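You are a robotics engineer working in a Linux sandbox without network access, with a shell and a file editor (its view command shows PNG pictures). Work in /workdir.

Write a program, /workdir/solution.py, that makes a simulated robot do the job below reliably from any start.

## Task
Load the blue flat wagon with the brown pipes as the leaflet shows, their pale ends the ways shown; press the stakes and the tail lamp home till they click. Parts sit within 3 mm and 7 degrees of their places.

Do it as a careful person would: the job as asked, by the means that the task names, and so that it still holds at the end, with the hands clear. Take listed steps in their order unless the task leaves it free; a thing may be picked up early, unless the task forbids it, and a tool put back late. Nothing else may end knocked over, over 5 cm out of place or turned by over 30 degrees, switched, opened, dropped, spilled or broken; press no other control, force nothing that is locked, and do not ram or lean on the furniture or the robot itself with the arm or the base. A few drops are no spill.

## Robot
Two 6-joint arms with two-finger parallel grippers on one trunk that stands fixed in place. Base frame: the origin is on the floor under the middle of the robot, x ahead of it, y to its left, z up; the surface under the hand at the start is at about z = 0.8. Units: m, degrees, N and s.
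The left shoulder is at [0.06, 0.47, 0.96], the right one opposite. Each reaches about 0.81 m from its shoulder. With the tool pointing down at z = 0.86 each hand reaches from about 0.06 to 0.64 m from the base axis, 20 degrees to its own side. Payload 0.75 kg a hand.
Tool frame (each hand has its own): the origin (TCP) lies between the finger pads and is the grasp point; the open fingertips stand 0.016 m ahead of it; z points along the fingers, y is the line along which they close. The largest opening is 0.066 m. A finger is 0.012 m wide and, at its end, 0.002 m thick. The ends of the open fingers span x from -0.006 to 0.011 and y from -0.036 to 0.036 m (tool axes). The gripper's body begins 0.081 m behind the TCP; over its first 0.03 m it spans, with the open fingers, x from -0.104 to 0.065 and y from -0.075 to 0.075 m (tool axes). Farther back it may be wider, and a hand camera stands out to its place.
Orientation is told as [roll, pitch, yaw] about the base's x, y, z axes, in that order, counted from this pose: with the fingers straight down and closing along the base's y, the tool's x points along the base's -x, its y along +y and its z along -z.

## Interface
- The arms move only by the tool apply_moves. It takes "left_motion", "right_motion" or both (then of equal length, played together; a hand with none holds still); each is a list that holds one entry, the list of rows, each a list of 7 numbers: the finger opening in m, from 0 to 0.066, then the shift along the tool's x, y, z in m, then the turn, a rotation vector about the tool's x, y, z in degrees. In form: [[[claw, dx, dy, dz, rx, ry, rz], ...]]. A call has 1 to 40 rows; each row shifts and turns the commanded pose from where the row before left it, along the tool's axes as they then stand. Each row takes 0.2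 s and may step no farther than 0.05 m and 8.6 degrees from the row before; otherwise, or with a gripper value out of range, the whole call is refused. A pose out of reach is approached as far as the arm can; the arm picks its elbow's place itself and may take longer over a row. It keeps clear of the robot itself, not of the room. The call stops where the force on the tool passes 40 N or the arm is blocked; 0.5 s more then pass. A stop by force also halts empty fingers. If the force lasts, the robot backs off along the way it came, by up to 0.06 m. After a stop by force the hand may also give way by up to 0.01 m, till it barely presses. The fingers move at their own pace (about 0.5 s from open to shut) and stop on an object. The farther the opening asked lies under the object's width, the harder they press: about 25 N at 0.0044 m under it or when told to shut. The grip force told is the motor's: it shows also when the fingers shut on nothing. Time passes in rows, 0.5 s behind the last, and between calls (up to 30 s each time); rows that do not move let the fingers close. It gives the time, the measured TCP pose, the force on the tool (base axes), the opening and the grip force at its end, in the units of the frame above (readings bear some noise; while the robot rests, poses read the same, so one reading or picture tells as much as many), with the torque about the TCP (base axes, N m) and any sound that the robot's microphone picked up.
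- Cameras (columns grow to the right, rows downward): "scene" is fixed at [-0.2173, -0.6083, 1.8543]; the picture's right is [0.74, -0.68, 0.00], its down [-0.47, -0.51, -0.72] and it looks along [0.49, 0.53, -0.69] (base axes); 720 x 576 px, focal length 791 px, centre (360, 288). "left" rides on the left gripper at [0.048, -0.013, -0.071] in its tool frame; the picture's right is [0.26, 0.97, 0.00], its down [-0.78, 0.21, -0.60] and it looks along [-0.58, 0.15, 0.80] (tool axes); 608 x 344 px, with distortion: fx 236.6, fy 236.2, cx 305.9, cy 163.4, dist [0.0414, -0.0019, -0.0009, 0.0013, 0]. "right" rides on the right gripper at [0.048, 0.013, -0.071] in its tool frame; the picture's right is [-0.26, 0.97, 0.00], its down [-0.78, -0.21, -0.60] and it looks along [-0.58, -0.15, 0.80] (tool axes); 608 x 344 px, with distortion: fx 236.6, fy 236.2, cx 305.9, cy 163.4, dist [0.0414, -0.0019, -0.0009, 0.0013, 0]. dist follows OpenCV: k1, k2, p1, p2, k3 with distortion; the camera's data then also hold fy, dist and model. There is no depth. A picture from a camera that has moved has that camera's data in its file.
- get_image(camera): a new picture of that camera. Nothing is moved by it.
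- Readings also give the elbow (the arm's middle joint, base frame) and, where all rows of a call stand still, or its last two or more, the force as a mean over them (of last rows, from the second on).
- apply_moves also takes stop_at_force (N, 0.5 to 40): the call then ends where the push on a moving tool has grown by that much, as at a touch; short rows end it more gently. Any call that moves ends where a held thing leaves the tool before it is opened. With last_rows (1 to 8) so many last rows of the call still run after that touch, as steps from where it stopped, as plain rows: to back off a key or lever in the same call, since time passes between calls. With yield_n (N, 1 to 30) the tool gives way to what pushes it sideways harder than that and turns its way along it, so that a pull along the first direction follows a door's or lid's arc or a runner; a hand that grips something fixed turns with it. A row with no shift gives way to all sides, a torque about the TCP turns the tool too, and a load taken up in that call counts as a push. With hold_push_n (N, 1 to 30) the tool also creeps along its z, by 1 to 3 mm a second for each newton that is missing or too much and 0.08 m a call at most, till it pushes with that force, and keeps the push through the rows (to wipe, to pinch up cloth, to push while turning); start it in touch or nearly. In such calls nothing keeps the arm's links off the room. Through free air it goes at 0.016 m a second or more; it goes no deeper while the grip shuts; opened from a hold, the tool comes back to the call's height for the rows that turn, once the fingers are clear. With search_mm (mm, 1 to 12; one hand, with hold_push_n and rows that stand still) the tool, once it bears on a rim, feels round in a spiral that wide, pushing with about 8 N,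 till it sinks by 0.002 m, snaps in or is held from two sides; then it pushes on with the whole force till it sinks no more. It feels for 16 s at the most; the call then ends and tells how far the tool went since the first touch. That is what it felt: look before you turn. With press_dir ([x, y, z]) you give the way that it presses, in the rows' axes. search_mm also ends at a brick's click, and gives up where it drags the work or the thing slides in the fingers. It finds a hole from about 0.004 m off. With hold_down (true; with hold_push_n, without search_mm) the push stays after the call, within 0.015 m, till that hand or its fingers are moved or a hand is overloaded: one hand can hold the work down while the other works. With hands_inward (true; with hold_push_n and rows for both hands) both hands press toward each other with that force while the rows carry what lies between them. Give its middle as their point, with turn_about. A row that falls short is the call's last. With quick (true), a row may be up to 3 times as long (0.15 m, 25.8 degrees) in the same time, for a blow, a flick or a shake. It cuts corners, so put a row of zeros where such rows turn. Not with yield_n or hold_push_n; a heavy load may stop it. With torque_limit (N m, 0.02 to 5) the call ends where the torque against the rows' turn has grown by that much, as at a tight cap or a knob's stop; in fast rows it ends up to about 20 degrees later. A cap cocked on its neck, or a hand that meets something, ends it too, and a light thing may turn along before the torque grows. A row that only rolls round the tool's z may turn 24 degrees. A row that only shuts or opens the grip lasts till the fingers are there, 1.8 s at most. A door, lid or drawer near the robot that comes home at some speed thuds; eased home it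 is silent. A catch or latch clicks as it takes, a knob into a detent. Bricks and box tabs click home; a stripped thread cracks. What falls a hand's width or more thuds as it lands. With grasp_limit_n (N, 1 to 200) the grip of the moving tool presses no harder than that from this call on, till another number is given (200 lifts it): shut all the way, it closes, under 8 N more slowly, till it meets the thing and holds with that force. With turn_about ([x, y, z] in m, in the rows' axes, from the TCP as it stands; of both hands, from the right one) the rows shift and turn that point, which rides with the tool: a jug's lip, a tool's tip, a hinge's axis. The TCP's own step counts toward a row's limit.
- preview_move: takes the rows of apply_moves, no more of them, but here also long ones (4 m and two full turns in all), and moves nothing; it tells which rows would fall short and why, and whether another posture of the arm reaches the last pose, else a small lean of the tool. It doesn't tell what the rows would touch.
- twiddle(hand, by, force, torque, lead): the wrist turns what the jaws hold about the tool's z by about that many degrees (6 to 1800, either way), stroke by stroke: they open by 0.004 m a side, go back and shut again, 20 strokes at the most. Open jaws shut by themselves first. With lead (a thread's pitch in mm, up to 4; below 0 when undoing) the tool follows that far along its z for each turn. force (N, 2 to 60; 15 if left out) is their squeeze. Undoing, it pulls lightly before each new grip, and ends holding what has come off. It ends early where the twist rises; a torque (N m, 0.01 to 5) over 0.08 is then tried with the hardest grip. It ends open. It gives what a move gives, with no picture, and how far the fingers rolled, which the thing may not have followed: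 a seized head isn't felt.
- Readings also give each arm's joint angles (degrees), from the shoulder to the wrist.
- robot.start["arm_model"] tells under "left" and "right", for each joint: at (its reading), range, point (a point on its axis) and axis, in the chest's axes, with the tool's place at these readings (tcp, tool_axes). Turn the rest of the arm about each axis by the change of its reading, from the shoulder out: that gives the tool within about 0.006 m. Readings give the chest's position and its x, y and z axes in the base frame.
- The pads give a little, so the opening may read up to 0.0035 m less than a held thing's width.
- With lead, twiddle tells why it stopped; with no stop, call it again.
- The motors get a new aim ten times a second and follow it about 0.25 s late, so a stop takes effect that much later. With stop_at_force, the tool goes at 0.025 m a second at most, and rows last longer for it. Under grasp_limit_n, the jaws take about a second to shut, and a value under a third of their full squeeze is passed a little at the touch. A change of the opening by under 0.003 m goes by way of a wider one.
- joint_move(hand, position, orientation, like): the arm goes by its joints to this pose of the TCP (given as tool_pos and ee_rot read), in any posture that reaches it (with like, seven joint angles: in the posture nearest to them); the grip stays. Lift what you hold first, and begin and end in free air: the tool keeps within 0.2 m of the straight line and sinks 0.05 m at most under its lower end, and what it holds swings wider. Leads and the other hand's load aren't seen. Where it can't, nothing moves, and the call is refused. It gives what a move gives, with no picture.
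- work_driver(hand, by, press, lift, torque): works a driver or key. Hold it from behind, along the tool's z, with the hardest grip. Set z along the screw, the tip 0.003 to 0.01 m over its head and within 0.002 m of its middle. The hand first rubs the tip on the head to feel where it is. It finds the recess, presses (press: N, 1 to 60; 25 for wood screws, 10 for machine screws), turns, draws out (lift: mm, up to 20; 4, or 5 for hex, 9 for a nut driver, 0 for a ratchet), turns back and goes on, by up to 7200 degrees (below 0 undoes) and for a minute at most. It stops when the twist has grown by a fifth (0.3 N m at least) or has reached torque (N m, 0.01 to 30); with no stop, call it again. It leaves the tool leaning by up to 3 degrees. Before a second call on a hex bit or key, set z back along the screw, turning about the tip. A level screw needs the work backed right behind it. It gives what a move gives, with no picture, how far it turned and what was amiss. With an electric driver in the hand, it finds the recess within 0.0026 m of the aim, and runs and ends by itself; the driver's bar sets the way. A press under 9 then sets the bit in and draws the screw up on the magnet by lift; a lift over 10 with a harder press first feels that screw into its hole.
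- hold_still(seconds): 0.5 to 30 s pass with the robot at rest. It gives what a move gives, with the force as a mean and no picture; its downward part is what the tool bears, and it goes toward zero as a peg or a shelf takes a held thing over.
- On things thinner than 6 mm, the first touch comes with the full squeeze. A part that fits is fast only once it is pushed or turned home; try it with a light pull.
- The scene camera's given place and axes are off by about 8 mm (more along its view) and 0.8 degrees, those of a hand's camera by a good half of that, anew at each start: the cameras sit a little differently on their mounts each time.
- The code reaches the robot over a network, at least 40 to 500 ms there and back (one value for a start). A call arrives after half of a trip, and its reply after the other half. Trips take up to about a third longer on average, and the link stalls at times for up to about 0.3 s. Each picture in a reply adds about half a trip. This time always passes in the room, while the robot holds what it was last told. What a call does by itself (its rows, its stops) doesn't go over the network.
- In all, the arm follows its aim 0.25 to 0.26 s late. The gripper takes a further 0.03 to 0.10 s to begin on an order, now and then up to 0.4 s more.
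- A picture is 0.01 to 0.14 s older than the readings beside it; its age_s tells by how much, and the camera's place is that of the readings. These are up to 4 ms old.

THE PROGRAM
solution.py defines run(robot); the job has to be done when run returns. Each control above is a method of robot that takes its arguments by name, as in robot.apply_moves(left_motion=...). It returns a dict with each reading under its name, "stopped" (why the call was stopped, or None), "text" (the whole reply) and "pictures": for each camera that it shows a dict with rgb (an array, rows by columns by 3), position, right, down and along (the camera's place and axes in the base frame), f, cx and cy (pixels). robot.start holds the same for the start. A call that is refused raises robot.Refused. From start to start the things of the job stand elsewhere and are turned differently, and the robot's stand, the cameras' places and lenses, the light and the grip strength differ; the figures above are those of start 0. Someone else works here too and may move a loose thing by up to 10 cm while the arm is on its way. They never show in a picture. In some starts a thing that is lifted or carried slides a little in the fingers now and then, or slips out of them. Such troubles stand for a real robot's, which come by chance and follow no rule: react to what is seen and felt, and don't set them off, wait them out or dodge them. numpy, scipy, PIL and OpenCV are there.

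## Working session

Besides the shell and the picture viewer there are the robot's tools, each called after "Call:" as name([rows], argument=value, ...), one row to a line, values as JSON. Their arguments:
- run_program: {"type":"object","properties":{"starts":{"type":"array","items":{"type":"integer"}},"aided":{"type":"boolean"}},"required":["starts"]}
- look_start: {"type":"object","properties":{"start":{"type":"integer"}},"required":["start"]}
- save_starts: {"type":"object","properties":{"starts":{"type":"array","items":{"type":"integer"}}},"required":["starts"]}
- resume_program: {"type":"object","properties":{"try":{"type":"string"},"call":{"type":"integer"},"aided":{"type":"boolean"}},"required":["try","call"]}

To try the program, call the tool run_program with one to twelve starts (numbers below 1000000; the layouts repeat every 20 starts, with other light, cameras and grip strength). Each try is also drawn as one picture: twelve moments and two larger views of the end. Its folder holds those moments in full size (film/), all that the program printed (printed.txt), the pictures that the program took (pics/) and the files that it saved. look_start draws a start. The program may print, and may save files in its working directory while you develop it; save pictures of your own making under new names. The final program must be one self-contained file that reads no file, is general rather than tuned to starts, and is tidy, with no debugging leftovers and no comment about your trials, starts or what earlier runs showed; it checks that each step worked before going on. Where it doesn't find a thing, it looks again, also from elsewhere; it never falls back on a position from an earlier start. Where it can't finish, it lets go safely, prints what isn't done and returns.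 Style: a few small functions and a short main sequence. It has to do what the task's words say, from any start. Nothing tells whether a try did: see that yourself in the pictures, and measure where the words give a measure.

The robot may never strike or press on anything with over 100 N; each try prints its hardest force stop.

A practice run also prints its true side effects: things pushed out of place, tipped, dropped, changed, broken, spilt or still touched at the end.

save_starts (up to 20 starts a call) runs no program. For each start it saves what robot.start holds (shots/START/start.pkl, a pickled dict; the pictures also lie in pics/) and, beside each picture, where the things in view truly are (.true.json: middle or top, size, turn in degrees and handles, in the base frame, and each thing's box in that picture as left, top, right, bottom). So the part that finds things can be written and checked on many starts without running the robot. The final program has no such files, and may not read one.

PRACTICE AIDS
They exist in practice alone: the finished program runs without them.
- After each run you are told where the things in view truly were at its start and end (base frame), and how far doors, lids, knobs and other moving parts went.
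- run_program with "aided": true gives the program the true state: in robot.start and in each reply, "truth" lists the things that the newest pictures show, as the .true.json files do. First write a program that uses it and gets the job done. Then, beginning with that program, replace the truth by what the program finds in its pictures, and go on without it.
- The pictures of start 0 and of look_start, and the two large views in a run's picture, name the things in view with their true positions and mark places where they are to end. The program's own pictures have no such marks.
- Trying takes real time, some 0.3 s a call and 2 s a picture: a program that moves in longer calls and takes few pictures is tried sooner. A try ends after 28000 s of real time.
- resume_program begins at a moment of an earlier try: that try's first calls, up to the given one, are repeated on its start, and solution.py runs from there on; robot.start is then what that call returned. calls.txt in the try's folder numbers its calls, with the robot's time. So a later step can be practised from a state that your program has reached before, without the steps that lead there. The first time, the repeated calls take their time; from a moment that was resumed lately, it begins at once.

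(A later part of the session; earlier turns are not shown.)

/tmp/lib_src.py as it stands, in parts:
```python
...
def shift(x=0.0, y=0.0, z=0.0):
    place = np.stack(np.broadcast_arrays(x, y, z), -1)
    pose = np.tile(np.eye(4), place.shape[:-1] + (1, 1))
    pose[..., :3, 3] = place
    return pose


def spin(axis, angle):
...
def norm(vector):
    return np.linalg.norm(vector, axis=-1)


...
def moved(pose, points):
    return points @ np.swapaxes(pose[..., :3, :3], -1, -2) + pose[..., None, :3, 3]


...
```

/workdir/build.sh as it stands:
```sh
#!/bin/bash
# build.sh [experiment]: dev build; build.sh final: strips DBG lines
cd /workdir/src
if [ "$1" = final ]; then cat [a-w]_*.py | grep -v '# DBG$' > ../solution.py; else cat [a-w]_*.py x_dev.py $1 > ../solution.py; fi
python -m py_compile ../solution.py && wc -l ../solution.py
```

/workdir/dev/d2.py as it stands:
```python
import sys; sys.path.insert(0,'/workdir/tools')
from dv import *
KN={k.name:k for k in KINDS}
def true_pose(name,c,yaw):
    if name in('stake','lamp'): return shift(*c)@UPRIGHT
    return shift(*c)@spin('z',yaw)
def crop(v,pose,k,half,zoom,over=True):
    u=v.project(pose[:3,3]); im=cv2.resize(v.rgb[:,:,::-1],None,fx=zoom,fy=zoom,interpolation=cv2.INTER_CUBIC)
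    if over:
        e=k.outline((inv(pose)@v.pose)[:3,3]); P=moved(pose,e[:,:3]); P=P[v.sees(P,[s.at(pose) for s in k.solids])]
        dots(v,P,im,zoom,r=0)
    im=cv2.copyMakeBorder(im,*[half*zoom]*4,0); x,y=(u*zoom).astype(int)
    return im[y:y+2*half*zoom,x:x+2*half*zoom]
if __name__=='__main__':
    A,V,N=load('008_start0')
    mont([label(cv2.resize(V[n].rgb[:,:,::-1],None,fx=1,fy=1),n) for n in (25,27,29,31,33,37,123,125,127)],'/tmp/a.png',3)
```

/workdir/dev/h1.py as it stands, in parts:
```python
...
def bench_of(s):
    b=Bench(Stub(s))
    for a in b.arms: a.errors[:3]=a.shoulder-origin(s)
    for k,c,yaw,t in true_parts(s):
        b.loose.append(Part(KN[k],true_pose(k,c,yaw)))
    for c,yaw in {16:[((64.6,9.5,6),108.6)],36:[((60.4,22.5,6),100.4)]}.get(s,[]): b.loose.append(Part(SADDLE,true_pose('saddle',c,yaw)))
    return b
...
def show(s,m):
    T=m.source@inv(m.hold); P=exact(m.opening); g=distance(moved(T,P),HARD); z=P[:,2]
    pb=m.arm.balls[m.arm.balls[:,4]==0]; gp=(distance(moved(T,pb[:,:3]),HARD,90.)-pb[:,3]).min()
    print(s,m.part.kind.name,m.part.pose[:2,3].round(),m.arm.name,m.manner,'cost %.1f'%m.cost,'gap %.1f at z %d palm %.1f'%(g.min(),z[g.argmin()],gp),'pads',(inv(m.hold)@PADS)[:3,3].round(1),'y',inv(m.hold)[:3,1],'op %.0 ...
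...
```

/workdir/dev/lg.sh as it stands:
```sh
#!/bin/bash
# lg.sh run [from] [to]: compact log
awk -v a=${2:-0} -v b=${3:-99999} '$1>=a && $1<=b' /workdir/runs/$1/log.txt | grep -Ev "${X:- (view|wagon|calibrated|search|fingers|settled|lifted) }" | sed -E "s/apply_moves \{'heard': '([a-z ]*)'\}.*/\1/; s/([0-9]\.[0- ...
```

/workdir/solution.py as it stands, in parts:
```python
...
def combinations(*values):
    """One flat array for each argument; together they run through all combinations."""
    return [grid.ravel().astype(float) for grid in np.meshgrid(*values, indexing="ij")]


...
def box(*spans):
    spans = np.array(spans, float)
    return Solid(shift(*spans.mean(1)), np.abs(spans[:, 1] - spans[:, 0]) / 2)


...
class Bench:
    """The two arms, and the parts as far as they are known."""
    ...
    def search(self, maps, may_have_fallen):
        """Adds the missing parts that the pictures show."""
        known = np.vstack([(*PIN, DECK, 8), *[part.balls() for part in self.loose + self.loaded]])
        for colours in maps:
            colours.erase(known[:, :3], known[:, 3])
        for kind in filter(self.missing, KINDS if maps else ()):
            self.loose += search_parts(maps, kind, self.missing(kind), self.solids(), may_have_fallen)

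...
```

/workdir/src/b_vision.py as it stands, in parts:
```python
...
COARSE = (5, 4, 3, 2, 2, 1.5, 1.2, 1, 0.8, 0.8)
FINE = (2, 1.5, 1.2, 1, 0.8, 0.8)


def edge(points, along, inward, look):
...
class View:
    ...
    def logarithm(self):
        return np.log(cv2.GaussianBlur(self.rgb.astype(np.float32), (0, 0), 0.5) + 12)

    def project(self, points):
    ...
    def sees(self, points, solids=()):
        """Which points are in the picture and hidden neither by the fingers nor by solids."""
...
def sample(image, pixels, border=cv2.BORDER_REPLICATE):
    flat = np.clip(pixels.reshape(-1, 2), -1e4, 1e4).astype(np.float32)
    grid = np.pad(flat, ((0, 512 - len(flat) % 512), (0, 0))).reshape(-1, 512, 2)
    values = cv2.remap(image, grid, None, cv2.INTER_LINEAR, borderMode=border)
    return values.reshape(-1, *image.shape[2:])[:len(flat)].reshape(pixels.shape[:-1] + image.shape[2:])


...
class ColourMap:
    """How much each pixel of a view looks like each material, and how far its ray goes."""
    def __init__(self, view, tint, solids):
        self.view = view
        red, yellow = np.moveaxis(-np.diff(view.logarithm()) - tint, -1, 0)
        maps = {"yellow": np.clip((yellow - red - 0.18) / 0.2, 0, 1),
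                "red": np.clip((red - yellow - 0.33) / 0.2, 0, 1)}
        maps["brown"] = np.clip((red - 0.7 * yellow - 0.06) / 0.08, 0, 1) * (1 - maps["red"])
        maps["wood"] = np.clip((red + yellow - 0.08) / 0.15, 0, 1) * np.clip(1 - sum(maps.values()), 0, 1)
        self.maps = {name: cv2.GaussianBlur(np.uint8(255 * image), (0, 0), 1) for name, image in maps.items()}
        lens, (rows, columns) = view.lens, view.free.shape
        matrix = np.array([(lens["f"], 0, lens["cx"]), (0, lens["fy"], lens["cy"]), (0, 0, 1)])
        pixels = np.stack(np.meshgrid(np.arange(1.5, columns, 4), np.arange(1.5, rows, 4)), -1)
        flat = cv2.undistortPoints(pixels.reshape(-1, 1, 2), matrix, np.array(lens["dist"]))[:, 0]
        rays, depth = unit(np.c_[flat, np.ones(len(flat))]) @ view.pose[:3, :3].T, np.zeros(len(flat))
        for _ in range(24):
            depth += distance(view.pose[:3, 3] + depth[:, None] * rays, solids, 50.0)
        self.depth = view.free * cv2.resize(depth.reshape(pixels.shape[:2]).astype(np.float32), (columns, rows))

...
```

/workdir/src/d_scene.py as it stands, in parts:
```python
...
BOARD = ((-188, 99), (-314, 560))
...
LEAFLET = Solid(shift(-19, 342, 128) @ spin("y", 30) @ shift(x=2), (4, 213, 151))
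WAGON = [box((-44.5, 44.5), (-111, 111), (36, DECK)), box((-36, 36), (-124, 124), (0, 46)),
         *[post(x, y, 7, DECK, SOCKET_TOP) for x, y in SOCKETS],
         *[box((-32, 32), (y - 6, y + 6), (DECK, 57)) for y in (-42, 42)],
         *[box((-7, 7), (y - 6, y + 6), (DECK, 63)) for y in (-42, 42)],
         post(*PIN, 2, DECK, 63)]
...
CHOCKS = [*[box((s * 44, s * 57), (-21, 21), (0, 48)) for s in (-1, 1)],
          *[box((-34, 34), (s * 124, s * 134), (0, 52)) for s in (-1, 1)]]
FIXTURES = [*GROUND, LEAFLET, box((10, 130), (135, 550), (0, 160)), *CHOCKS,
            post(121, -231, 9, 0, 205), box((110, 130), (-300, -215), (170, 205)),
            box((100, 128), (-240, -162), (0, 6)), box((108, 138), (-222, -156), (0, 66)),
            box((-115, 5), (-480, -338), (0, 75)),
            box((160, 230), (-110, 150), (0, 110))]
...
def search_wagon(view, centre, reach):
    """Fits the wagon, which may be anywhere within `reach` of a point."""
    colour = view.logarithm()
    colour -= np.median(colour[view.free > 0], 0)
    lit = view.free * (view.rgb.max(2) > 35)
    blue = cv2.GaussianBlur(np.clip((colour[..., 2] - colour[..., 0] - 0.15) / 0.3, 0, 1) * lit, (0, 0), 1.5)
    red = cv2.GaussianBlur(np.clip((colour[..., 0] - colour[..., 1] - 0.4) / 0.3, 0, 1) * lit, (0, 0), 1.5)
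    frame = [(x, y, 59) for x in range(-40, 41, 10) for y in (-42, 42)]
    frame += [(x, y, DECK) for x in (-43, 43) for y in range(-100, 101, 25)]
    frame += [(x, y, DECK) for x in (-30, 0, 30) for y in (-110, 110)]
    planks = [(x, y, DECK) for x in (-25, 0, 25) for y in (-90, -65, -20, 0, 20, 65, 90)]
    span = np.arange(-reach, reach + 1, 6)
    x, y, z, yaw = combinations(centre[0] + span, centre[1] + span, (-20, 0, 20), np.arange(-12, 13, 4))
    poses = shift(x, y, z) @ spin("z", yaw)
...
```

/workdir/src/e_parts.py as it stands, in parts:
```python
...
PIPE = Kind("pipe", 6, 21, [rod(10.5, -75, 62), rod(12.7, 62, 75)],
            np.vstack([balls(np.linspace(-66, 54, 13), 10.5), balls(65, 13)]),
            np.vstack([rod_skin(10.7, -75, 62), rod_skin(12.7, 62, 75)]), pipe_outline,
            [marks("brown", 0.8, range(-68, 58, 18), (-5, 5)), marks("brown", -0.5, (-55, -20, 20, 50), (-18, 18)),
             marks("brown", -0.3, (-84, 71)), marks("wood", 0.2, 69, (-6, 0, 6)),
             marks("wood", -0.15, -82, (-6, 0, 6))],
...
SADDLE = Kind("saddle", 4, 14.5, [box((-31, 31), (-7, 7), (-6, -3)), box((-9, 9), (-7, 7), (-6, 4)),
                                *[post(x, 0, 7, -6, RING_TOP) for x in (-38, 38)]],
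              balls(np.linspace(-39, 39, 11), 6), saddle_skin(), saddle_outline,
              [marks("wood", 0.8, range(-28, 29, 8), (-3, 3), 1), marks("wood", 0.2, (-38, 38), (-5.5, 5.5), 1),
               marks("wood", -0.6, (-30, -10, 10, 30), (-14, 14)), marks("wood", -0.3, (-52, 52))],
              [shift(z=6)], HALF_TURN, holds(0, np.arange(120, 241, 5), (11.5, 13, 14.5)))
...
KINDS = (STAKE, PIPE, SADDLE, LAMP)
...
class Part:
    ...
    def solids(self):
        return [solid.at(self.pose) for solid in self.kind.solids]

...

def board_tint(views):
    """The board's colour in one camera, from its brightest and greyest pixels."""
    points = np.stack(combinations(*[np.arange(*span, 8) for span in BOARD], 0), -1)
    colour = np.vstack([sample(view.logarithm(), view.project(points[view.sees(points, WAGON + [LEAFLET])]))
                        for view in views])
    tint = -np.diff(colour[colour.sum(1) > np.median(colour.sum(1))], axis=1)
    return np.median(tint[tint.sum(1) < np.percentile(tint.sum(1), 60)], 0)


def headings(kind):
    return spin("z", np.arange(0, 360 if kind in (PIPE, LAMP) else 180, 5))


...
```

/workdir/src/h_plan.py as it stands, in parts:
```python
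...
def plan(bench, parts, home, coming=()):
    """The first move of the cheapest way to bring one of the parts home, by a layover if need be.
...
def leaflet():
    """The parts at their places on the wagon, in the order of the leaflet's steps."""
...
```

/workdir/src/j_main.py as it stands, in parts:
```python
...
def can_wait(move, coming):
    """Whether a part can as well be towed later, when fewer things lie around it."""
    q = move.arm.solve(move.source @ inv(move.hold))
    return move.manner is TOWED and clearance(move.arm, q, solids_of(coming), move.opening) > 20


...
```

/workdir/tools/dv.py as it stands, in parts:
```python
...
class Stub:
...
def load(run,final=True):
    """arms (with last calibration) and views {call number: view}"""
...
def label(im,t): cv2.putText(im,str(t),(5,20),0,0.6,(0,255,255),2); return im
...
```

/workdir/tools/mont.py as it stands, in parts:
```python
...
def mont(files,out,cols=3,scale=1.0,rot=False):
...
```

Call:
run_program(starts=[240,253,256,248])

```text
start 240: the program ran to its end; ended at 2585 s after 925 calls; force stops 0; side effects: none; picture: runs/046_start240/film.png
truly, at the start (base frame, m): brown pipe middle [0.33, -0.13, 0.83], turned -90.0 degrees; brown pipe middle [0.377, -0.13, 0.83], turned -90.0 degrees; wooden saddle middle [0.568, 0.113, 0.82], turned 28.0 degrees; wooden saddle middle [0.349, 0.04, 0.82], turned -85.0 degrees; brown pipe middle [0.424, -0.13, 0.83], turned -90.0 degrees; brown pipe middle [0.471, -0.13, 0.83], turned -90.0 degrees; wooden saddle middle [0.544, 0.012, 0.82], turned 2.0 degrees; wooden saddle middle [0.396, -0.017, 0.82], turned 89.0 degrees; brown pipe middle [0.518, -0.13, 0.83], turned -90.0 degrees; brown pipe middle [0.565, -0.13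, 0.83], turned -90.0 degrees; yellow stake middle [0.35, 0.325, 0.854], turned -90.0 degrees; yellow stake middle [0.35, 0.279, 0.854], turned -90.0 degrees; yellow stake middle [0.35, 0.233, 0.854], turned -90.0 degrees; yellow stake middle [0.35, 0.187, 0.854], turned -90.0 degrees; red tail lamp middle [0.361, 0.438, 0.826], turned 168.0 degrees; blue flat wagon middle [0.492, 0.096, 0.855], turned -90.0 degrees
truly, at the end (base frame, m): brown pipe middle [0.51, 0.095, 0.908], turned 90.0 degrees; brown pipe middle [0.473, 0.095, 0.908], turned 90.0 degrees; wooden saddle middle [0.572, 0.121, 0.82], turned 58.0 degrees; wooden saddle middle [0.349, 0.04, 0.82], turned -85.0 degrees; brown pipe middle [0.424, -0.13, 0.83], turned -90.0 degrees; brown pipe middle [0.471, -0.13, 0.83], turned -90.0 degrees; wooden saddle middle [0.491, 0.136, 0.898], turned 90.0 degrees; wooden saddle middle [0.491, 0.053, 0.898], turned 90.0 degrees; brown pipe middle [0.473, 0.093, 0.881], turned -90.0 degrees; brown pipe middle [0.51, 0.095, 0.881], turned -90.0 degrees; yellow stake middle [0.454, 0.052, 0.906], turned -114.0 degrees; yellow stake middle [0.53, 0.136, 0.906], turned -113.0 degrees; yellow stake middle [0.454, 0.136, 0.906], turned -90.0 degrees; yellow stake middle [0.53, 0.052, 0.906], turned -102.0 degrees; red tail lamp middle [0.361, 0.438, 0.826], turned 168.0 degrees; leaflet middle [0.493, 0.446, 0.947], turned -90.0 degrees
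truly, parts that move: blue flat wagon second wheelset turns from 0 (shut) to 360 (open) degrees: 0 at the start, -1.1 to 3.7 on the way, 3.7 at the end; blue flat wagon first wheelset turns from 0 (shut) to 360 (open) degrees: -0 at the start, -1 to 2.5 on the way, 2.5 at the end; signal arm turns from 0 (shut) to 45 (open) degrees: -0 at the start, -0 to -0 on the way, -0 at the end; signal lever turns from 0 (shut) to 45 (open) degrees: -0 at the start, -0 to -0 on the way, -0 at the end; green locomotive second wheelset turns from 0 (shut) to 360 (open) degrees: -0 at the start, -0 to -0 on the way, -0 at the end; stick knob turns from 0 (shut) to 90 (open) degrees: 0 at the start, 0 to 0 on the way, 0 at the end; servo push rod turns from 0 (shut) to 80 (open) degrees: 0 at the start, 0 to 0 on the way, 0 at the end; bucket knob turns from 0 (shut) to 90 (open) degrees: 0 at the start, 0 to 0 on the way, 0 at the end
Setback: the saddle could only be drawn aside.
Setback: something lies where the pipe was to be put down.
Setback: something lies where the saddle was to be put down.
Setback: something lies where the saddle was to be put down.
Not finished: no saddle can be brought to its place. Still to go on the wagon: saddle, saddle, pipe, pipe, lamp.
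2584 925 556

start 253: the program ran to its end; ended at 1389 s after 518 calls; force stops 0; side effects: none; picture: runs/046_start253/film.png
truly, at the start (base frame, m): brown pipe middle [0.38, -0.13, 0.83], turned -90.0 degrees; brown pipe middle [0.427, -0.13, 0.83], turned -90.0 degrees; wooden saddle middle [0.453, 0.143, 0.82], turned 67.0 degrees; wooden saddle middle [0.414, 0.08, 0.82], turned -90.0 degrees; brown pipe middle [0.474, -0.13, 0.83], turned -90.0 degrees; brown pipe middle [0.521, -0.13, 0.83], turned -90.0 degrees; wooden saddle middle [0.39, 0.017, 0.82], turned 99.0 degrees; wooden saddle middle [0.414, -0.016, 0.82], turned -90.0 degrees; brown pipe middle [0.635, 0.044, 0.825], turned 74.0 degrees; brown pipe middle [0.629, -0.153, 0.825], turned -35.0 degrees; yellow stake middle [0.4, 0.325, 0.854], turned -90.0 degrees; yellow stake middle [0.4, 0.279, 0.854], turned -90.0 degrees; yellow stake middle [0.4, 0.233, 0.854], turned -90.0 degrees; yellow stake middle [0.4, 0.187, 0.854], turned -90.0 degrees; red tail lamp middle [0.409, 0.423, 0.826], turned -15.0 degrees; blue flat wagon middle [0.542, 0.096, 0.855], turned -90.0 degrees
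truly, at the end (base frame, m): brown pipe middle [0.561, 0.094, 0.882], turned -90.0 degrees; brown pipe middle [0.524, 0.095, 0.881], turned -90.0 degrees; wooden saddle middle [0.543, 0.136, 0.898], turned 90.0 degrees; wooden saddle middle [0.542, 0.053, 0.925], turned -90.0 degrees; brown pipe middle [0.524, 0.092, 0.908], turned 90.0 degrees; brown pipe middle [0.56, 0.095, 0.935], turned -90.0 degrees; wooden saddle middle [0.542, 0.052, 0.898], turned 90.0 degrees; wooden saddle middle [0.542, 0.136, 0.925], turned -90.0 degrees; brown pipe middle [0.523, 0.095, 0.935], turned -90.0 degrees; brown pipe middle [0.561, 0.093, 0.908], turned 90.0 degrees; yellow stake middle [0.58, 0.136, 0.906], turned -102.0 degrees; yellow stake middle [0.504, 0.137, 0.906], turned -102.0 degrees; yellow stake middle [0.504, 0.053, 0.906], turned -114.0 degrees; yellow stake middle [0.58, 0.052, 0.906], turned -126.0 degrees; red tail lamp middle [0.542, -0.005, 0.879], turned -28.0 degrees; leaflet middle [0.543, 0.446, 0.947], turned -90.0 degrees
truly, parts that move: blue flat wagon second wheelset turns from 0 (shut) to 360 (open) degrees: 0 at the start, -1.3 to 2.5 on the way, -1.3 at the end; signal arm turns from 0 (shut) to 45 (open) degrees: -0 at the start, -0 to -0 on the way, -0 at the end; green locomotive second wheelset turns from 0 (shut) to 360 (open) degrees: -0 at the start, -0 to -0 on the way, -0 at the end; blue flat wagon first wheelset turns from 0 (shut) to 360 (open) degrees: 0 at the start, 0 to 0 on the way, 0 at the end; signal lever turns from 0 (shut) to 45 (open) degrees: -0 at the start, -0 to -0 on the way, -0 at the end
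Setback: the fingers did not get the saddle.
1389 518 143

start 256: the program ran to its end; ended at 1328 s after 511 calls; force stops 0; side effects: none; picture: runs/046_start256/film.png
truly, at the start (base frame, m): brown pipe middle [0.28, -0.13, 0.83], turned -90.0 degrees; brown pipe middle [0.327, -0.13, 0.83], turned -90.0 degrees; wooden saddle middle [0.354, 0.154, 0.82], turned 44.0 degrees; wooden saddle middle [0.281, 0.069, 0.82], turned 80.0 degrees; brown pipe middle [0.374, -0.13, 0.83], turned -90.0 degrees; brown pipe middle [0.421, -0.13, 0.83], turned -90.0 degrees; wooden saddle middle [0.507, 0.104, 0.82], turned -161.0 degrees; wooden saddle middle [0.304, 0.022, 0.82], turned -97.0 degrees; brown pipe middle [0.468, -0.13, 0.83], turned -90.0 degrees; brown pipe middle [0.515, -0.13, 0.83], turned -90.0 degrees; yellow stake middle [0.3, 0.325, 0.854], turned -90.0 degrees; yellow stake middle [0.3, 0.279, 0.854], turned -90.0 degrees; yellow stake middle [0.3, 0.233, 0.854], turned -90.0 degrees; yellow stake middle [0.3, 0.187, 0.854], turned -90.0 degrees; red tail lamp middle [0.282, 0.43, 0.826], turned 49.0 degrees; signal arm middle [0.561, -0.158, 1.0], turned to -0.0 degrees (shut 0.0, open 45.0)
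truly, at the end (base frame, m): brown pipe middle [0.461, 0.094, 0.882], turned -90.0 degrees; brown pipe middle [0.424, 0.096, 0.881], turned -90.0 degrees; wooden saddle middle [0.442, 0.137, 0.925], turned 90.0 degrees; wooden saddle middle [0.443, 0.138, 0.898], turned 90.0 degrees; brown pipe middle [0.461, 0.096, 0.908], turned 90.0 degrees; brown pipe middle [0.424, 0.095, 0.908], turned 90.0 degrees; wooden saddle middle [0.443, 0.054, 0.925], turned -90.0 degrees; wooden saddle middle [0.443, 0.053, 0.898], turned -90.0 degrees; brown pipe middle [0.424, 0.095, 0.935], turned -90.0 degrees; brown pipe middle [0.461, 0.095, 0.935], turned -90.0 degrees; yellow stake middle [0.405, 0.054, 0.906], turned -102.0 degrees; yellow stake middle [0.481, 0.053, 0.906], turned -103.0 degrees; yellow stake middle [0.481, 0.137, 0.906], turned -101.0 degrees; yellow stake middle [0.405, 0.138, 0.906], turned -90.0 degrees; red tail lamp middle [0.442, -0.003, 0.879], turned 25.0 degrees; leaflet middle [0.443, 0.446, 0.947], turned -90.0 degrees
truly, parts that move: signal arm turns from 0 (shut) to 45 (open) degrees: -0 at the start, -0 to -0 on the way, -0 at the end; blue flat wagon second wheelset turns from 0 (shut) to 360 (open) degrees: 0 at the start, -1.7 to 2.3 on the way, -1.7 at the end; green locomotive second wheelset turns from 0 (shut) to 360 (open) degrees: -0 at the start, -0 to -0 on the way, -0 at the end; signal lever turns from 0 (shut) to 45 (open) degrees: -0 at the start, -0 to -0 on the way, -0 at the end
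Setback: the saddle could only be drawn aside.
1328 511 145

start 248: the program ran to its end; ended at 1197 s after 501 calls; force stops 0; side effects: none; picture: runs/046_start248/film.png
truly, at the start (base frame, m): brown pipe middle [0.38, -0.03, 0.83], turned -90.0 degrees; brown pipe middle [0.427, -0.03, 0.83], turned -90.0 degrees; wooden saddle middle [0.479, 0.26, 0.82], turned -160.0 degrees; wooden saddle middle [0.628, 0.191, 0.82], turned -149.0 degrees; brown pipe middle [0.474, -0.03, 0.83], turned -90.0 degrees; brown pipe middle [0.521, -0.03, 0.83], turned -90.0 degrees; wooden saddle middle [0.398, 0.214, 0.82], turned -45.0 degrees; wooden saddle middle [0.388, 0.083, 0.82], turned -108.0 degrees; brown pipe middle [0.568, -0.03, 0.83], turned -90.0 degrees; brown pipe middle [0.615, -0.03, 0.83], turned -90.0 degrees; yellow stake middle [0.4, 0.425, 0.854], turned -90.0 degrees; yellow stake middle [0.4, 0.379, 0.854], turned -90.0 degrees; yellow stake middle [0.4, 0.333, 0.854], turned -90.0 degrees; yellow stake middle [0.4, 0.287, 0.854], turned -90.0 degrees; red tail lamp middle [0.38, 0.518, 0.826], turned 18.0 degrees; signal arm middle [0.661, -0.058, 1.0], turned to -0.0 degrees (shut 0.0, open 45.0)
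truly, at the end (base frame, m): brown pipe middle [0.56, 0.195, 0.881], turned -90.0 degrees; brown pipe middle [0.523, 0.197, 0.881], turned -90.0 degrees; wooden saddle middle [0.541, 0.154, 0.925], turned -90.0 degrees; wooden saddle middle [0.542, 0.153, 0.898], turned -90.0 degrees; brown pipe middle [0.56, 0.196, 0.908], turned 90.0 degrees; brown pipe middle [0.523, 0.196, 0.908], turned 90.0 degrees; wooden saddle middle [0.542, 0.237, 0.925], turned -90.0 degrees; wooden saddle middle [0.542, 0.237, 0.898], turned -90.0 degrees; brown pipe middle [0.56, 0.196, 0.935], turned -90.0 degrees; brown pipe middle [0.523, 0.196, 0.935], turned -90.0 degrees; yellow stake middle [0.58, 0.237, 0.906], turned -79.0 degrees; yellow stake middle [0.504, 0.237, 0.906], turned -102.0 degrees; yellow stake middle [0.58, 0.153, 0.906], turned -103.0 degrees; yellow stake middle [0.504, 0.153, 0.906], turned -114.0 degrees; red tail lamp middle [0.542, 0.096, 0.879], turned -42.0 degrees; leaflet middle [0.543, 0.546, 0.947], turned -90.0 degrees
truly, parts that move: signal arm turns from 0 (shut) to 45 (open) degrees: -0 at the start, -0 to -0 on the way, -0 at the end; blue flat wagon second wheelset turns from 0 (shut) to 360 (open) degrees: 0 at the start, 0 to 2.7 on the way, 2.7 at the end; green locomotive second wheelset turns from 0 (shut) to 360 (open) degrees: -0 at the start, -0 to -0 on the way, -0 at the end; signal lever turns from 0 (shut) to 45 (open) degrees: -0 at the start, -0 to -0 on the way, -0 at the end
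1197 501 117
```

```bash
cd /workdir; X=" (view|wagon|follow|local|calibrated|search|fingers|first|rolls|route|lower|lifted|inhand|slide|reply|tow|pinch|propped|came|spot|found (stake|pipe|lamp)|before stake|plan stake) " W=125 dev/lg.sh 046_start240 55 | grep -v "gripped 6" | head -78
```

```text
56 found saddle [-96.16 -112.36 6.13] [1 -.01 0] .04 .7 .59 1
56 found saddle [-143.25 -55.21 6.48] [1 .09 0] .03 .63 .66 1
56 found saddle [52.79 -82.78 5.19] [-.03 1 -0] .01 .47 .56 1
56 found saddle [76.85 18.72 6.5] [-.47 .88 0] .29 .45 .58 1
56 plan saddle right towed 25.96 False [-41.18 3.26 12.37] [52.79 -82.78 5.19] [62.3 -98.06 5.19] [-.57 .63 -.52]
56 plan saddle left askew 23.5 False [-38.96 -4.1 6.25] [76.85 18.72 6.5] [-156 20 6] [.59 -.77 -.23]
61 before saddle [-.26 -.06 -.12] .42 .71
66 gripped 16.1 [.51 -.23 1.41] [-7.7 4.4 -.8]
66 way out [17.7 22.33 -0 0 0 13.75] 143.08 748.02 [4.45 1.71 -.91 2.22 5.9 9.97] [-14.35 -9.46 -9.44 -9.44 -7.78 5.72]
70 SETBACK the saddle could only be drawn aside
191 plan pipe right plain 10.31 False [2 0 -3.46] [26.31 -225.26 15.82] [-170 48 11.5] [0 1 0]
197 before pipe [-.11 5.26 .77] .55 .72
202 gripped 21.1 [-.53 -.25 -.61] [-4.3 -2.6 .9]
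211 inspect right pipe [1.94 -5.03 .15] [-.52 .01 .63] .75 .94
211 plan pipe right plain 12.55 False [2.57 0 3.06] [73.64 -225.6 16.35] [-128 62 11.5] [-0 1 -0]
213 SETBACK something lies where the pipe was to be put down
222 found saddle [-143.51 -55.83 5.62] [1 .1 -.01] .17 .54 .34 1
233 found saddle [-143.42 -55.79 5.46] [1 .1 -0] .22 .52 .37 1
233 found saddle [80.24 26.98 6.39] [-.85 .53 0] .28 .43 .54 .83
250 found saddle [-143.4 -55.8 5.46] [1 .1 -0] .22 .56 .37 1
250 found saddle [80.13 27.05 7.02] [-.85 .53 -0] .24 .43 .5 .83
253 found saddle [-143.4 -55.93 5.09] [1 .1 -0] .23 .58 .37 1
255 found saddle [-143.4 -55.93 5.09] [1 .1 -0] .23 .58 .37 1
258 found saddle [-143.4 -55.93 5.09] [1 .1 -0] .23 .58 .37 1
258 plan pipe right plain 13.3 False [14 0 -3.46] [73.64 -225.6 16.35] [-19 0 67.6] [0 1 0]
262 before pipe [.88 3.02 .09] .69 .81
266 gripped 20.8 [.1 -.05 .54] [-6.6 -2.7 1.6]
282 inspect right pipe [.22 -.89 .05] [.03 0 .31] .75 .57
282 plan pipe left plain 3.35 True [12 0 0] [-19 -.89 67.6] [19 0 67.6] [-0 1 -0]
286 before pipe [1.32 .41 -.14] .59 .58
292 gripped 20.8 [.22 -.25 -1.02] [-.2 1.5 2.4]
304 inspect left pipe [-.51 .28 .15] [-.02 0 .36] .69 1
304 plan pipe left plain 1.63 True [0 0 0] [-168.39 43.51 12.34] [-19 0 67.6] [-0 1 -0]
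307 before pipe [.57 -.08 -.1] .64 .77
312 gripped 21.1 [-.66 .99 -.45] [.9 1.1 4]
324 inspect left pipe [.46 -.56 .15] [.13 0 .38] .69 1
332 found saddle [-154.06 -57.13 7.88] [.99 .12 -0] 90 .5 .15 .94
332 found saddle [90.9 20.24 6.42] [-.85 .53 0] 179.89 .48 .26 .85
332 found saddle [89.17 17.86 16.91] [-.82 .34 .47] 91.13 .42 .24 .76
343 found saddle [88.72 18.28 9.09] [-.92 .34 .21] 82.95 .53 .27 .66
361 found saddle [88.72 18.28 9.09] [-.92 .34 .21] 82.95 .53 .27 .66
366 found saddle [91.92 21.35 6.1] [-.84 .55 0] .02 .52 .2 .89
367 found saddle [91.92 21.35 6.1] [-.84 .55 0] .02 .52 .2 .89
369 found saddle [91.92 21.35 6.1] [-.84 .55 0] .02 .52 .2 .89
369 plan saddle left plain 4.54 True [-3.25 0 5.63] [-96.16 -112.36 6.13] [0 -42 84.1] [-0 1 -0]
373 before saddle [.48 .35 -.14] .53 1
381 gripped 13 [1.11 -.35 .53] [.7 .4 1.1]
381 way out [-10.74 -2.03 0 -0 -0 -1.16] .45 1.84 [7.67 9.67 10.67 18 18 18] [16.83 21.13 25.43 18.65 17.32 17.77]
393 inspect left saddle [-.1 -.46 -.15] [-0 -.11 -.13] .6 .83
401 found saddle [80.1 27.13 5.96] [-.84 .54 0] .13 .46 .54 .95
401 found saddle [78.77 25.46 13.43] [-.85 .47 .21] 4.74 .46 .47 .89
401 found saddle [-155.04 -58.95 7.62] [1 .07 -0] 90.03 .42 .14 .43
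411 found saddle [79.67 26.92 7.23] [-.84 .54 -0] .02 .45 .5 .93
411 found saddle [-160.62 -57.42 8.14] [1 .1 -0] 90.01 .43 .23 .9
428 found saddle [91.54 19.22 7.36] [-.86 .51 -0] 89.98 .53 .24 .99
428 found saddle [-176.86 -293.3 23.17] [-.22 .92 -.33] 93.62 .46 .13 .63
428 found saddle [-175.13 -281.72 27.5] [.23 .97 -.03] .06 .41 .1 .81
433 found saddle [91.77 19.91 6.44] [-.86 .52 -0] 89.98 .48 .26 1
433 found saddle [-176.86 -293.3 23.17] [-.22 .92 -.33] 93.62 .46 .13 .63
433 found saddle [-143.17 -55.04 5.53] [1 .09 -0] .01 .45 .48 1
433 found saddle [-175.13 -281.72 27.5] [.23 .97 -.03] .06 .41 .1 .81
433 found saddle [91.77 19.91 6.44] [-.86 .52 -0] 89.98 .48 .26 1
433 found saddle [-176.86 -293.3 23.17] [-.22 .92 -.33] 93.62 .46 .13 .63
433 found saddle [-143.17 -55.04 5.53] [1 .09 -0] .01 .45 .48 1
433 found saddle [-175.13 -281.72 27.5] [.23 .97 -.03] .06 .41 .1 .81
436 found saddle [91.77 19.91 6.44] [-.86 .52 -0] 89.98 .48 .26 1
436 found saddle [-176.86 -293.3 23.17] [-.22 .92 -.33] 93.62 .46 .13 .63
436 found saddle [-143.17 -55.04 5.53] [1 .09 -0] .01 .45 .48 1
436 plan saddle right towed 16.04 False [-41.88 3.09 12.1] [52.79 -82.78 5.19] [53.85 -114.76 5.19] [-.6 .56 -.57]
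440 before saddle [-1.36 1.33 .24] .68 1
448 blocked [-2.18 2.56 1.46] [10.6 4.2 -2.5]
451 inspect right saddle [1.08 -.69 .04] [-.44 -.02 -.25] .72 1
460 found saddle [79.76 26.95 6.98] [-.85 .53 -0] .07 .42 .52 .95
470 found saddle [-161.74 -58.43 7.8] [1 .1 -0] 89.97 .47 .2 .87
470 found saddle [79.76 26.95 6.98] [-.85 .53 -0] .07 .42 .52 .95
487 found saddle [80.34 27.27 5.66] [-.85 .53 0] .18 .5 .57 .95
487 found saddle [-177.54 -253.56 23.07] [-.91 .16 -.39] .91 .42 .29 .66
492 found saddle [-143.06 -55.48 5.76] [1 .09 0] .03 .44 .45 1
```

```bash
cd /workdir; cat > dev/h11.py <<'EOF'
import sys; sys.path.insert(0,'/workdir/tools'); sys.path.insert(0,'/workdir/dev')
from d2 import *
A,V,N=load('046_start240')
tint={h:board_tint([v for n,v in V.items() if v.arm==h and n<56]) for h in A}; print(tint)
ims=[]
def best(p,lo,hi):
    c=[(norm(v.pose[:3,3]-p)+300*(1+v.pose[2,2]),n) for n,v in V.items() if lo<=n<=hi and v.sees(p+np.array([(0,0,4.),(30,0,4),(-30,0,4)]),WAGON).all()]
    return min(c)[1]
for p,lo,hi in (((-143,-55,6),0,56),((-143,-55,6),211,258),((80,27,6),211,258)):
    n=best(np.array(p,float),lo,hi); v=V[n]; m=ColourMap(v,tint[v.arm],WAGON+FIXTURES)
    ims.append(label(v.rgb[:,:,::-1].copy(),'%d %s'%(n,v.arm))); ims.append(np.dstack([m.maps['brown'],m.maps['wood'],m.maps['red']]))
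    lg=v.logarithm(); d=-np.diff(lg)-tint[v.arm]
    pose=shift(*p)@spin('z',5 if p[0]<0 else 148)
    for name,pts in (('on',SADDLE.colours[0][2]),('off',SADDLE.colours[2][2]*(1,1.2,0)-6*Z)):
        u=v.project(moved(pose,pts)); print(n,name,np.median(sample(d,u),0).round(2),np.median(sample(v.rgb,u),0))
mont(ims,'/tmp/a.png',2)
EOF
python dev/h11.py
```

```text
{'left': array([0.08, 0.23], dtype=float32), 'right': array([0.05, 0.13], dtype=float32)}
25 on [0.31 0.29] [226.5 147.   80.5]
25 off [0.13 0.02] [178. 142. 108.]
218 on [-0.01  0.24] [254.  234.5 140.5]
218 off [-0.04  0.  ] [255.  243.5 190.5]
230 on [0.29 0.24] [134.   86.   45.5]
230 off [ 0.11 -0.  ] [83.5 66.5 50. ]
```

View /tmp/a.png

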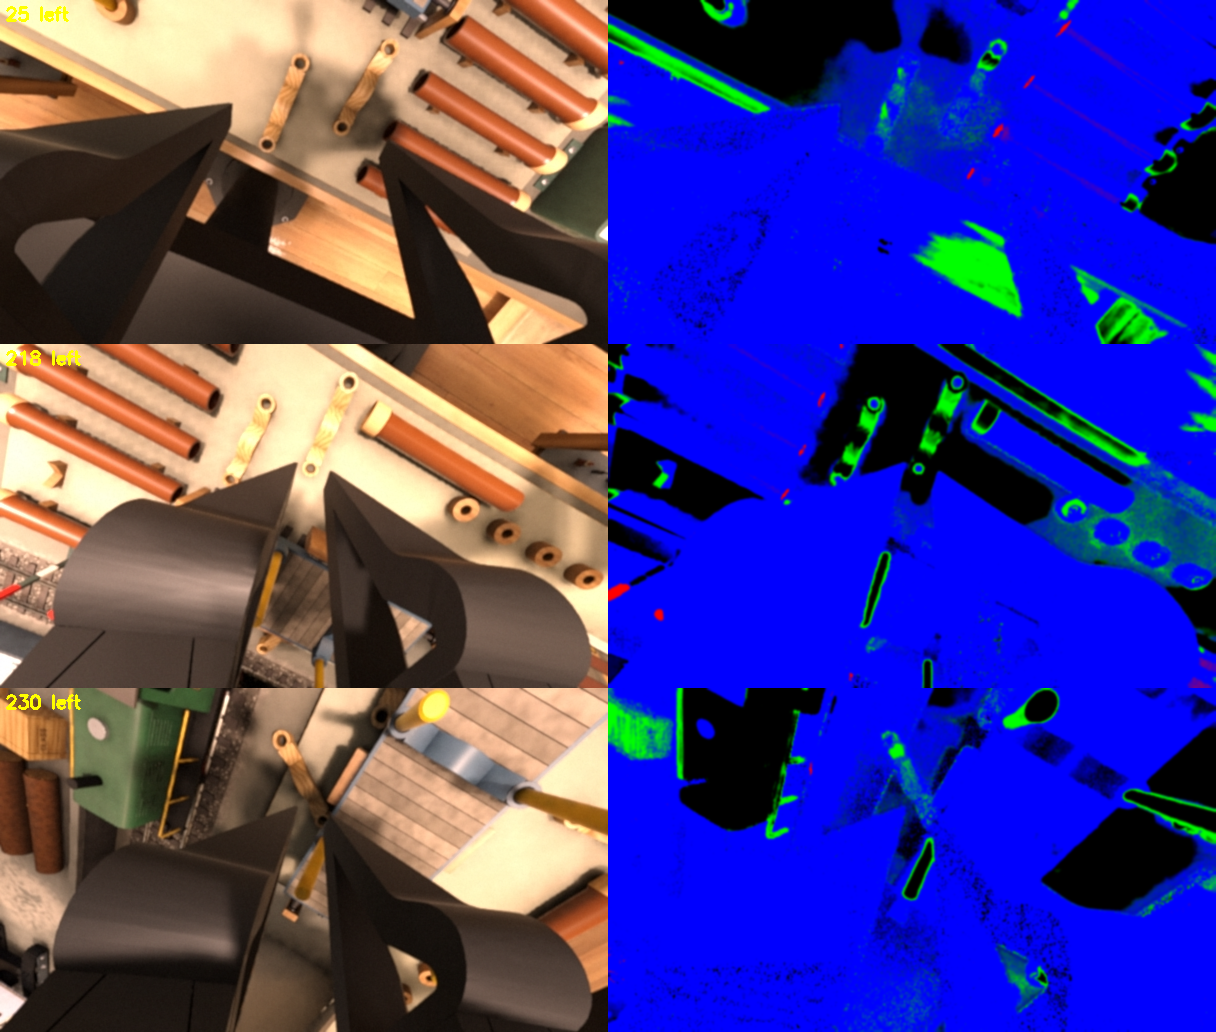

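```bash
cd /workdir; cp solution.py old/solution_046_dev.py; python - <<'EOF'
import sys; sys.path.insert(0,'/workdir/tools'); from ed import *
cut('e_parts.py','def board_tint(','def headings(','''def board_tint(views):
    """The board's colour in one camera, from its brightest and greyest pixels that are not overexposed."""
    points = np.stack(combinations(*[np.arange(*span, 8) for span in BOARD], 0), -1)
    colour = np.vstack([sample(view.logarithm(), view.project(points[view.sees(points, WAGON + [LEAFLET])]))
                        for view in views])
    colour = colour[colour.max(1) < OVEREXPOSED]
    tint = -np.diff(colour[colour.sum(1) > np.median(colour.sum(1))], axis=1)
    return np.median(tint[tint.sum(1) < np.percentile(tint.sum(1), 60)], 0)


''')
sub('b_vision.py','''        red, yellow = np.moveaxis(-np.diff(view.logarithm()) - tint, -1, 0)
''','''        colour = view.logarithm()
        red, yellow = np.moveaxis(-np.diff(colour) - tint, -1, 0)
        red = np.where(colour[..., 0] < OVEREXPOSED, red, np.maximum(red, np.minimum(0.6 * yellow, 0.15)))
''')
sub('b_vision.py','''FINE = (2, 1.5, 1.2, 1, 0.8, 0.8)
''','''FINE = (2, 1.5, 1.2, 1, 0.8, 0.8)
OVEREXPOSED = np.log(246 + 12)
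''')
sub('d_scene.py','box((-34, 34), (s * 124, s * 134), (0, 52))','box((-37, 37), (s * 124, s * 136), (0, 52))')
EOF
./build.sh; cat > dev/h12.py <<'EOF'
import sys; sys.path.insert(0,'/workdir/tools'); sys.path.insert(0,'/workdir/dev')
import dv
from d2 import *
for run in sys.argv[1:]:
    A,V,N=load(run); last=0; old=[]
    for r in N:
        if r[0]=='view': last=r[2]['n']
        if r[0]=='found': break
    old=[r for r in N if r[0]=='found'][:15]
    vs=[v for n,v in V.items() if n<=last]
    tint={h:board_tint([v for v in vs if v.arm==h]) for h in A}
    sat=[np.mean([(v.rgb[...,0]>246).mean() for v in vs if v.arm==h]) for h in A]
    got=[]; dv.note=lambda k,*a: got.append(a) if k=='found' else None
    b=Bench(Stub(int(run.split('start')[1])%20)); b.search([ColourMap(v,tint[v.arm],b.solids()) for v in vs],False)
    f=lambda L,i:' '.join('%s %.2f'%(k.name[:2],min([r[i+4] for r in L if r[i]==k.name] or [0])) for k in KINDS)
    print(run,len(b.loose),len(got),'sat',np.round(sat,2),'old',f(old,1),'| new',f(got,0),'share %.2f'%min(r[5] for r in got),flush=True)
EOF
grep -n "Stub" dev/*.py tools/*.py | head -3; (python dev/h12.py 046_start240 046_start253 036_start126 036_start127 036_start129 036_start130 036_start132 036_start134 > /tmp/o1 2>&1 &  python dev/h12.py 046_start256 046_start248 036_start135 036_start136 036_start137 036_start138 036_start139 039_start180 > /tmp/o2 2>&1; wait); cat /tmp/o1 /tmp/o2 | cut -c1-170
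X=" (view|wagon|follow|local|calibrated|search|fingers|first|rolls|route|lower|lifted|inhand|slide|reply|tow|pinch|propped|came|spot|found|way|before pipe|plan pipe|inspect pipe) " W=125 dev/lg.sh 046_start240 493 | grep -v "gripped 2" | grep -v pipe| head -40
```

```text
2094 ../solution.py
dev/g2.py:9:    s=int(run.split('start')[1]); A={h:Arm(Stub(s),h) for h in('left','right')}; last=None; n=0; op=0
dev/h1.py:6:    b=Bench(Stub(s))
dev/h12.py:14:    b=Bench(Stub(int(run.split('start')[1])%20)); b.search([ColourMap(v,tint[v.arm],b.solids()) for v in vs],False)
046_start240 15 15 sat [0.19 0.02] old st 0.78 pi 0.63 sa 0.45 la 1.01 | new st 0.82 pi 0.77 sa 0.86 la 0.98 share 0.46
046_start253 15 15 sat [0.01 0.01] old st 0.74 pi 0.66 sa 0.82 la 1.03 | new st 0.74 pi 0.66 sa 0.82 la 1.03 share 0.50
036_start126 15 15 sat [0.01 0.02] old st 0.80 pi 0.79 sa 0.77 la 0.99 | new st 0.80 pi 0.79 sa 0.80 la 0.99 share 0.52
036_start127 15 15 sat [0.   0.03] old st 0.81 pi 0.80 sa 0.91 la 1.04 | new st 0.81 pi 0.80 sa 0.92 la 1.04 share 0.45
036_start129 15 15 sat [0.   0.01] old st 0.74 pi 0.77 sa 0.92 la 1.01 | new st 0.74 pi 0.77 sa 0.92 la 1.01 share 0.47
036_start130 15 15 sat [0.   0.01] old st 0.80 pi 0.69 sa 0.89 la 1.10 | new st 0.80 pi 0.69 sa 0.90 la 1.10 share 0.50
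036_start132 15 15 sat [0.02 0.01] old st 0.81 pi 0.76 sa 0.74 la 0.94 | new st 0.81 pi 0.76 sa 0.77 la 0.94 share 0.54
036_start134 15 15 sat [0.   0.01] old st 0.67 pi 0.78 sa 0.88 la 1.02 | new st 0.67 pi 0.78 sa 0.88 la 1.02 share 0.49
046_start256 15 15 sat [0.   0.01] old st 0.79 pi 0.75 sa 0.80 la 0.99 | new st 0.69 pi 0.75 sa 0.80 la 0.99 share 0.33
046_start248 15 15 sat [0.02 0.01] old st 0.78 pi 0.76 sa 0.80 la 0.96 | new st 0.78 pi 0.77 sa 0.80 la 0.96 share 0.50
036_start135 15 15 sat [0.02 0.  ] old st 0.74 pi 0.81 sa 0.89 la 1.05 | new st 0.70 pi 0.81 sa 0.90 la 1.05 share 0.48
036_start136 15 15 sat [0. 0.] old st 0.79 pi 0.82 sa 0.83 la 1.04 | new st 0.79 pi 0.82 sa 0.83 la 1.04 share 0.50
036_start137 15 15 sat [0.01 0.  ] old st 0.73 pi 0.84 sa 0.80 la 0.92 | new st 0.73 pi 0.84 sa 0.80 la 0.92 share 0.46
036_start138 15 15 sat [0.   0.02] old st 0.87 pi 0.72 sa 0.90 la 1.02 | new st 0.81 pi 0.72 sa 0.90 la 1.02 share 0.53
036_start139 15 15 sat [0.02 0.02] old st 0.74 pi 0.76 sa 0.84 la 1.08 | new st 0.67 pi 0.79 sa 0.85 la 1.08 share 0.50
039_start180 15 15 sat [0.   0.01] old st 0.76 pi 0.77 sa 0.87 la 1.00 | new st 0.76 pi 0.77 sa 0.87 la 1.00 share 0.50
495 plan saddle right towed 17.91 False [-42.41 .12 12.45] [52.5 -82.14 5.48] [53.77 -114.11 5.48] [.58 .74 .33]
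500 before saddle [-.44 -.54 .97] .63 1
505 hooked [1.68 .15 .9] [-6.5 -4.3 4.3]
506 towed [.01 .6 1.64] [5.7 4.1 -1.5]
510 inspect right saddle [.27 -1.45 -.03] [-1.49 -.07 -.1] .6 .57
554 plan saddle right askew 8.14 False [-39.01 1.15 6.32] [53.87 -111.98 6.42] [-170 -22 6] [.11 .97 -.22]
556 SETBACK something lies where the saddle was to be put down
646 plan saddle right askew 8.13 False [-38.24 1.2 6.74] [53.87 -111.98 6.42] [-128 -78 6] [.13 .97 -.21]
648 SETBACK something lies where the saddle was to be put down
741 plan saddle right askew 8.57 False [-38.37 1.29 6.72] [53.87 -111.98 6.42] [-86 -78 6] [.12 .97 -.23]
746 before saddle [-.28 -.34 .01] .52 .95
751 gripped 14.9 [2.39 .79 1.61] [-.5 -1.3 2.1]
759 inspect right saddle [-.55 2.21 -.4] [-.14 .08 .06] .72 1
803 plan saddle left plain 4.96 True [-.57 0 6.48] [-86.55 -75.79 5.6] [0 42 84.1] [-0 1 -0]
807 before saddle [.46 -.6 .13] .49 .95
815 gripped 13 [-.52 1.15 -.25] [4.9 -7.1 -.5]
828 inspect left saddle [-.02 -.54 .19] [-0 -.01 .01] .6 .83
924 plan saddle left plain 1001.98 True [-1.75 0 3.03] [80.34 27.27 5.66] [0 -42 110.7] [-0 1 -0]
```

```bash
cd /workdir; python - <<'EOF'
import sys; sys.path.insert(0,'/workdir/tools'); from ed import *
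sub('b_vision.py','''        red = np.where(colour[..., 0] < OVEREXPOSED, red, np.maximum(red, np.minimum(0.6 * yellow, 0.15)))
''','')
sub('b_vision.py','''        maps["wood"] = np.clip((red + yellow - 0.08) / 0.15, 0, 1) * np.clip(1 - sum(maps.values()), 0, 1)
''','''        is_bleached = (colour[..., 0] > OVEREXPOSED) & (yellow < 0.5)  # wood then loses its red and looks yellow
        red = np.where(is_bleached, np.maximum(red, 0.6 * yellow), red)
        others = maps["brown"] + maps["red"] + maps["yellow"] * ~is_bleached
        maps["wood"] = np.clip((red + yellow - 0.08) / 0.15, 0, 1) * np.clip(1 - others, 0, 1)
''')
EOF
./build.sh; sed -i 's/best_pinches(b.right,p,b.solids(p))//' dev/h9.py; cat > dev/h9.py <<'EOF'
import sys; sys.path.insert(0,'/workdir/tools'); sys.path.insert(0,'/workdir/dev')
from h1 import *
b=bench_of(0); steps=leaflet()
p=[p for p in b.loose if p.kind is SADDLE and abs(p.pose[1,3]+83)<5][0]
last=max(i for i,st in enumerate(steps) if st.kind is p.kind)
m=plan(b,[p],steps[last],steps[:last]); show(0,m); print(can_wait(m,steps[:last]))
b.loose=[q for q in b.loose if not(q.kind is PIPE and q.pose[0,3]>0)]; b.loaded=steps[:last]
show(0,plan(b,[p],steps[last]))
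EOF
(python dev/h12.py 046_start240 046_start256 036_start139 036_start138 > /tmp/o1 2>&1 &  python dev/h9.py > /tmp/o2 2>&1; wait); cat /tmp/o1 /tmp/o2 | cut -c1-170; grep -E "^56 [0-9]+ (tow|pinch|plan)" runs/046_start240/log.txt | cut -c1-110;  X=" (view|wagon|follow|local|calibrated|search|fingers|first|rolls|route|lifted|reply|propped|spot|found) " W=125 dev/lg.sh 046_start253 | grep -B4 -A3 "SETBACK"; grep "inspect .* pipe" runs/046_start253/log.txt | cut -c1-90
```

```text
2096 ../solution.py
046_start240 15 15 sat [0.19 0.02] old st 0.78 pi 0.63 sa 0.45 la 1.01 | new st 0.81 pi 0.77 sa 0.86 la 0.98 share 0.46
046_start256 15 15 sat [0.   0.01] old st 0.79 pi 0.75 sa 0.80 la 0.99 | new st 0.79 pi 0.75 sa 0.80 la 0.99 share 0.33
036_start139 15 15 sat [0.02 0.02] old st 0.74 pi 0.76 sa 0.84 la 1.08 | new st 0.74 pi 0.79 sa 0.85 la 1.08 share 0.50
036_start138 15 15 sat [0.   0.02] old st 0.87 pi 0.72 sa 0.90 la 1.02 | new st 0.87 pi 0.72 sa 0.90 la 1.02 share 0.53
0 saddle [ 52. -84.] right towed cost 38.6 gap -0.4 at z -2 palm 47.5 pads [-41.9   2.5  12.3] y [-0.61  0.59 -0.53] op 0 to [  53. -102.]
True
0 saddle [ 52. -84.] right towed cost 16.4 gap -1.0 at z -6 palm 46.4 pads [-41.5   2.7  12.4] y [-0.63  0.59 -0.51] op 0 to [  53. -116.]
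56 132 pinch left 1000.21 0.03 [34.78 -79.76 1.63 -54.50 17.38] 20.08 8.33 7.62
56 132 pinch right 33.27 6.50 [-40.59 -73.99 9.55 34.16 17.12] 20.07 13.88 -5.60
56 132 tow right 32.80 6.47 26.32 [0.30 -8.99]
56 132 tow right 22.53 6.30 16.23 [4.76 -7.64]
56 132 tow right 19.04 7.37 11.67 [7.94 -4.24]
56 132 tow right 17.96 9.97 7.98 [9.51 -15.28]
56 132 plan saddle right towed 25.96 False [-41.18 3.26 12.37] [52.79 -82.78 5.19] [62.30 -98.06 5.19] [-0.57 
56 132 pinch left 17.71 7.02 [-45.90 -24.65 -13.20 -21.78 16.38] 24.43 36.33 -1.06
56 132 plan saddle left askew 23.50 False [-38.96 -4.10 6.25] [76.85 18.72 6.50] [-156.00 20.00 6.00] [0.59 -0
70 225 inspect left pipe [1.30 -0.95 -0.16] [0.53 -0.15 0.19] 0.75 0.75
190 530 inspect left pipe [0.27 2.05 0.24] [-0.18 0.00 0.41] 0.74 1.00
211 580 inspect left pipe [-0.45 -0.22 0.08] [-0.23 0.00 -0.21] 0.74 0.63
233 638 inspect left pipe [0.43 0.63 0.02] [0.04 0.00 0.30] 0.73 0.80
318 876 inspect left pipe [-0.71 -0.24 -0.21] [0.38 -0.00 0.00] 0.76 0.50
341 943 inspect left pipe [0.11 -0.70 0.13] [0.15 -0.00 -0.20] 0.73 0.58
407 1095 inspect left pipe [-0.51 -1.50 0.13] [0.05 0.00 -0.72] 0.68 0.83
429 1174 inspect right pipe [-1.00 1.50 -0.34] [-0.20 -0.00 0.56] 0.74 1.00
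456 1235 inspect left pipe [-0.44 -2.21 0.76] [-0.34 0.00 -0.45] 0.70 0.71
474 1273 inspect left pipe [0.41 0.24 0.57] [-0.07 0.00 -0.44] 0.67 0.83
515 1379 inspect left pipe [-0.84 0.87 0.28] [-0.48 0.00 0.05] 0.63 1.00
517 1383 inspect left pipe [-0.57 0.28 0.90] [-0.18 0.00 0.17] 0.71 0.93
```

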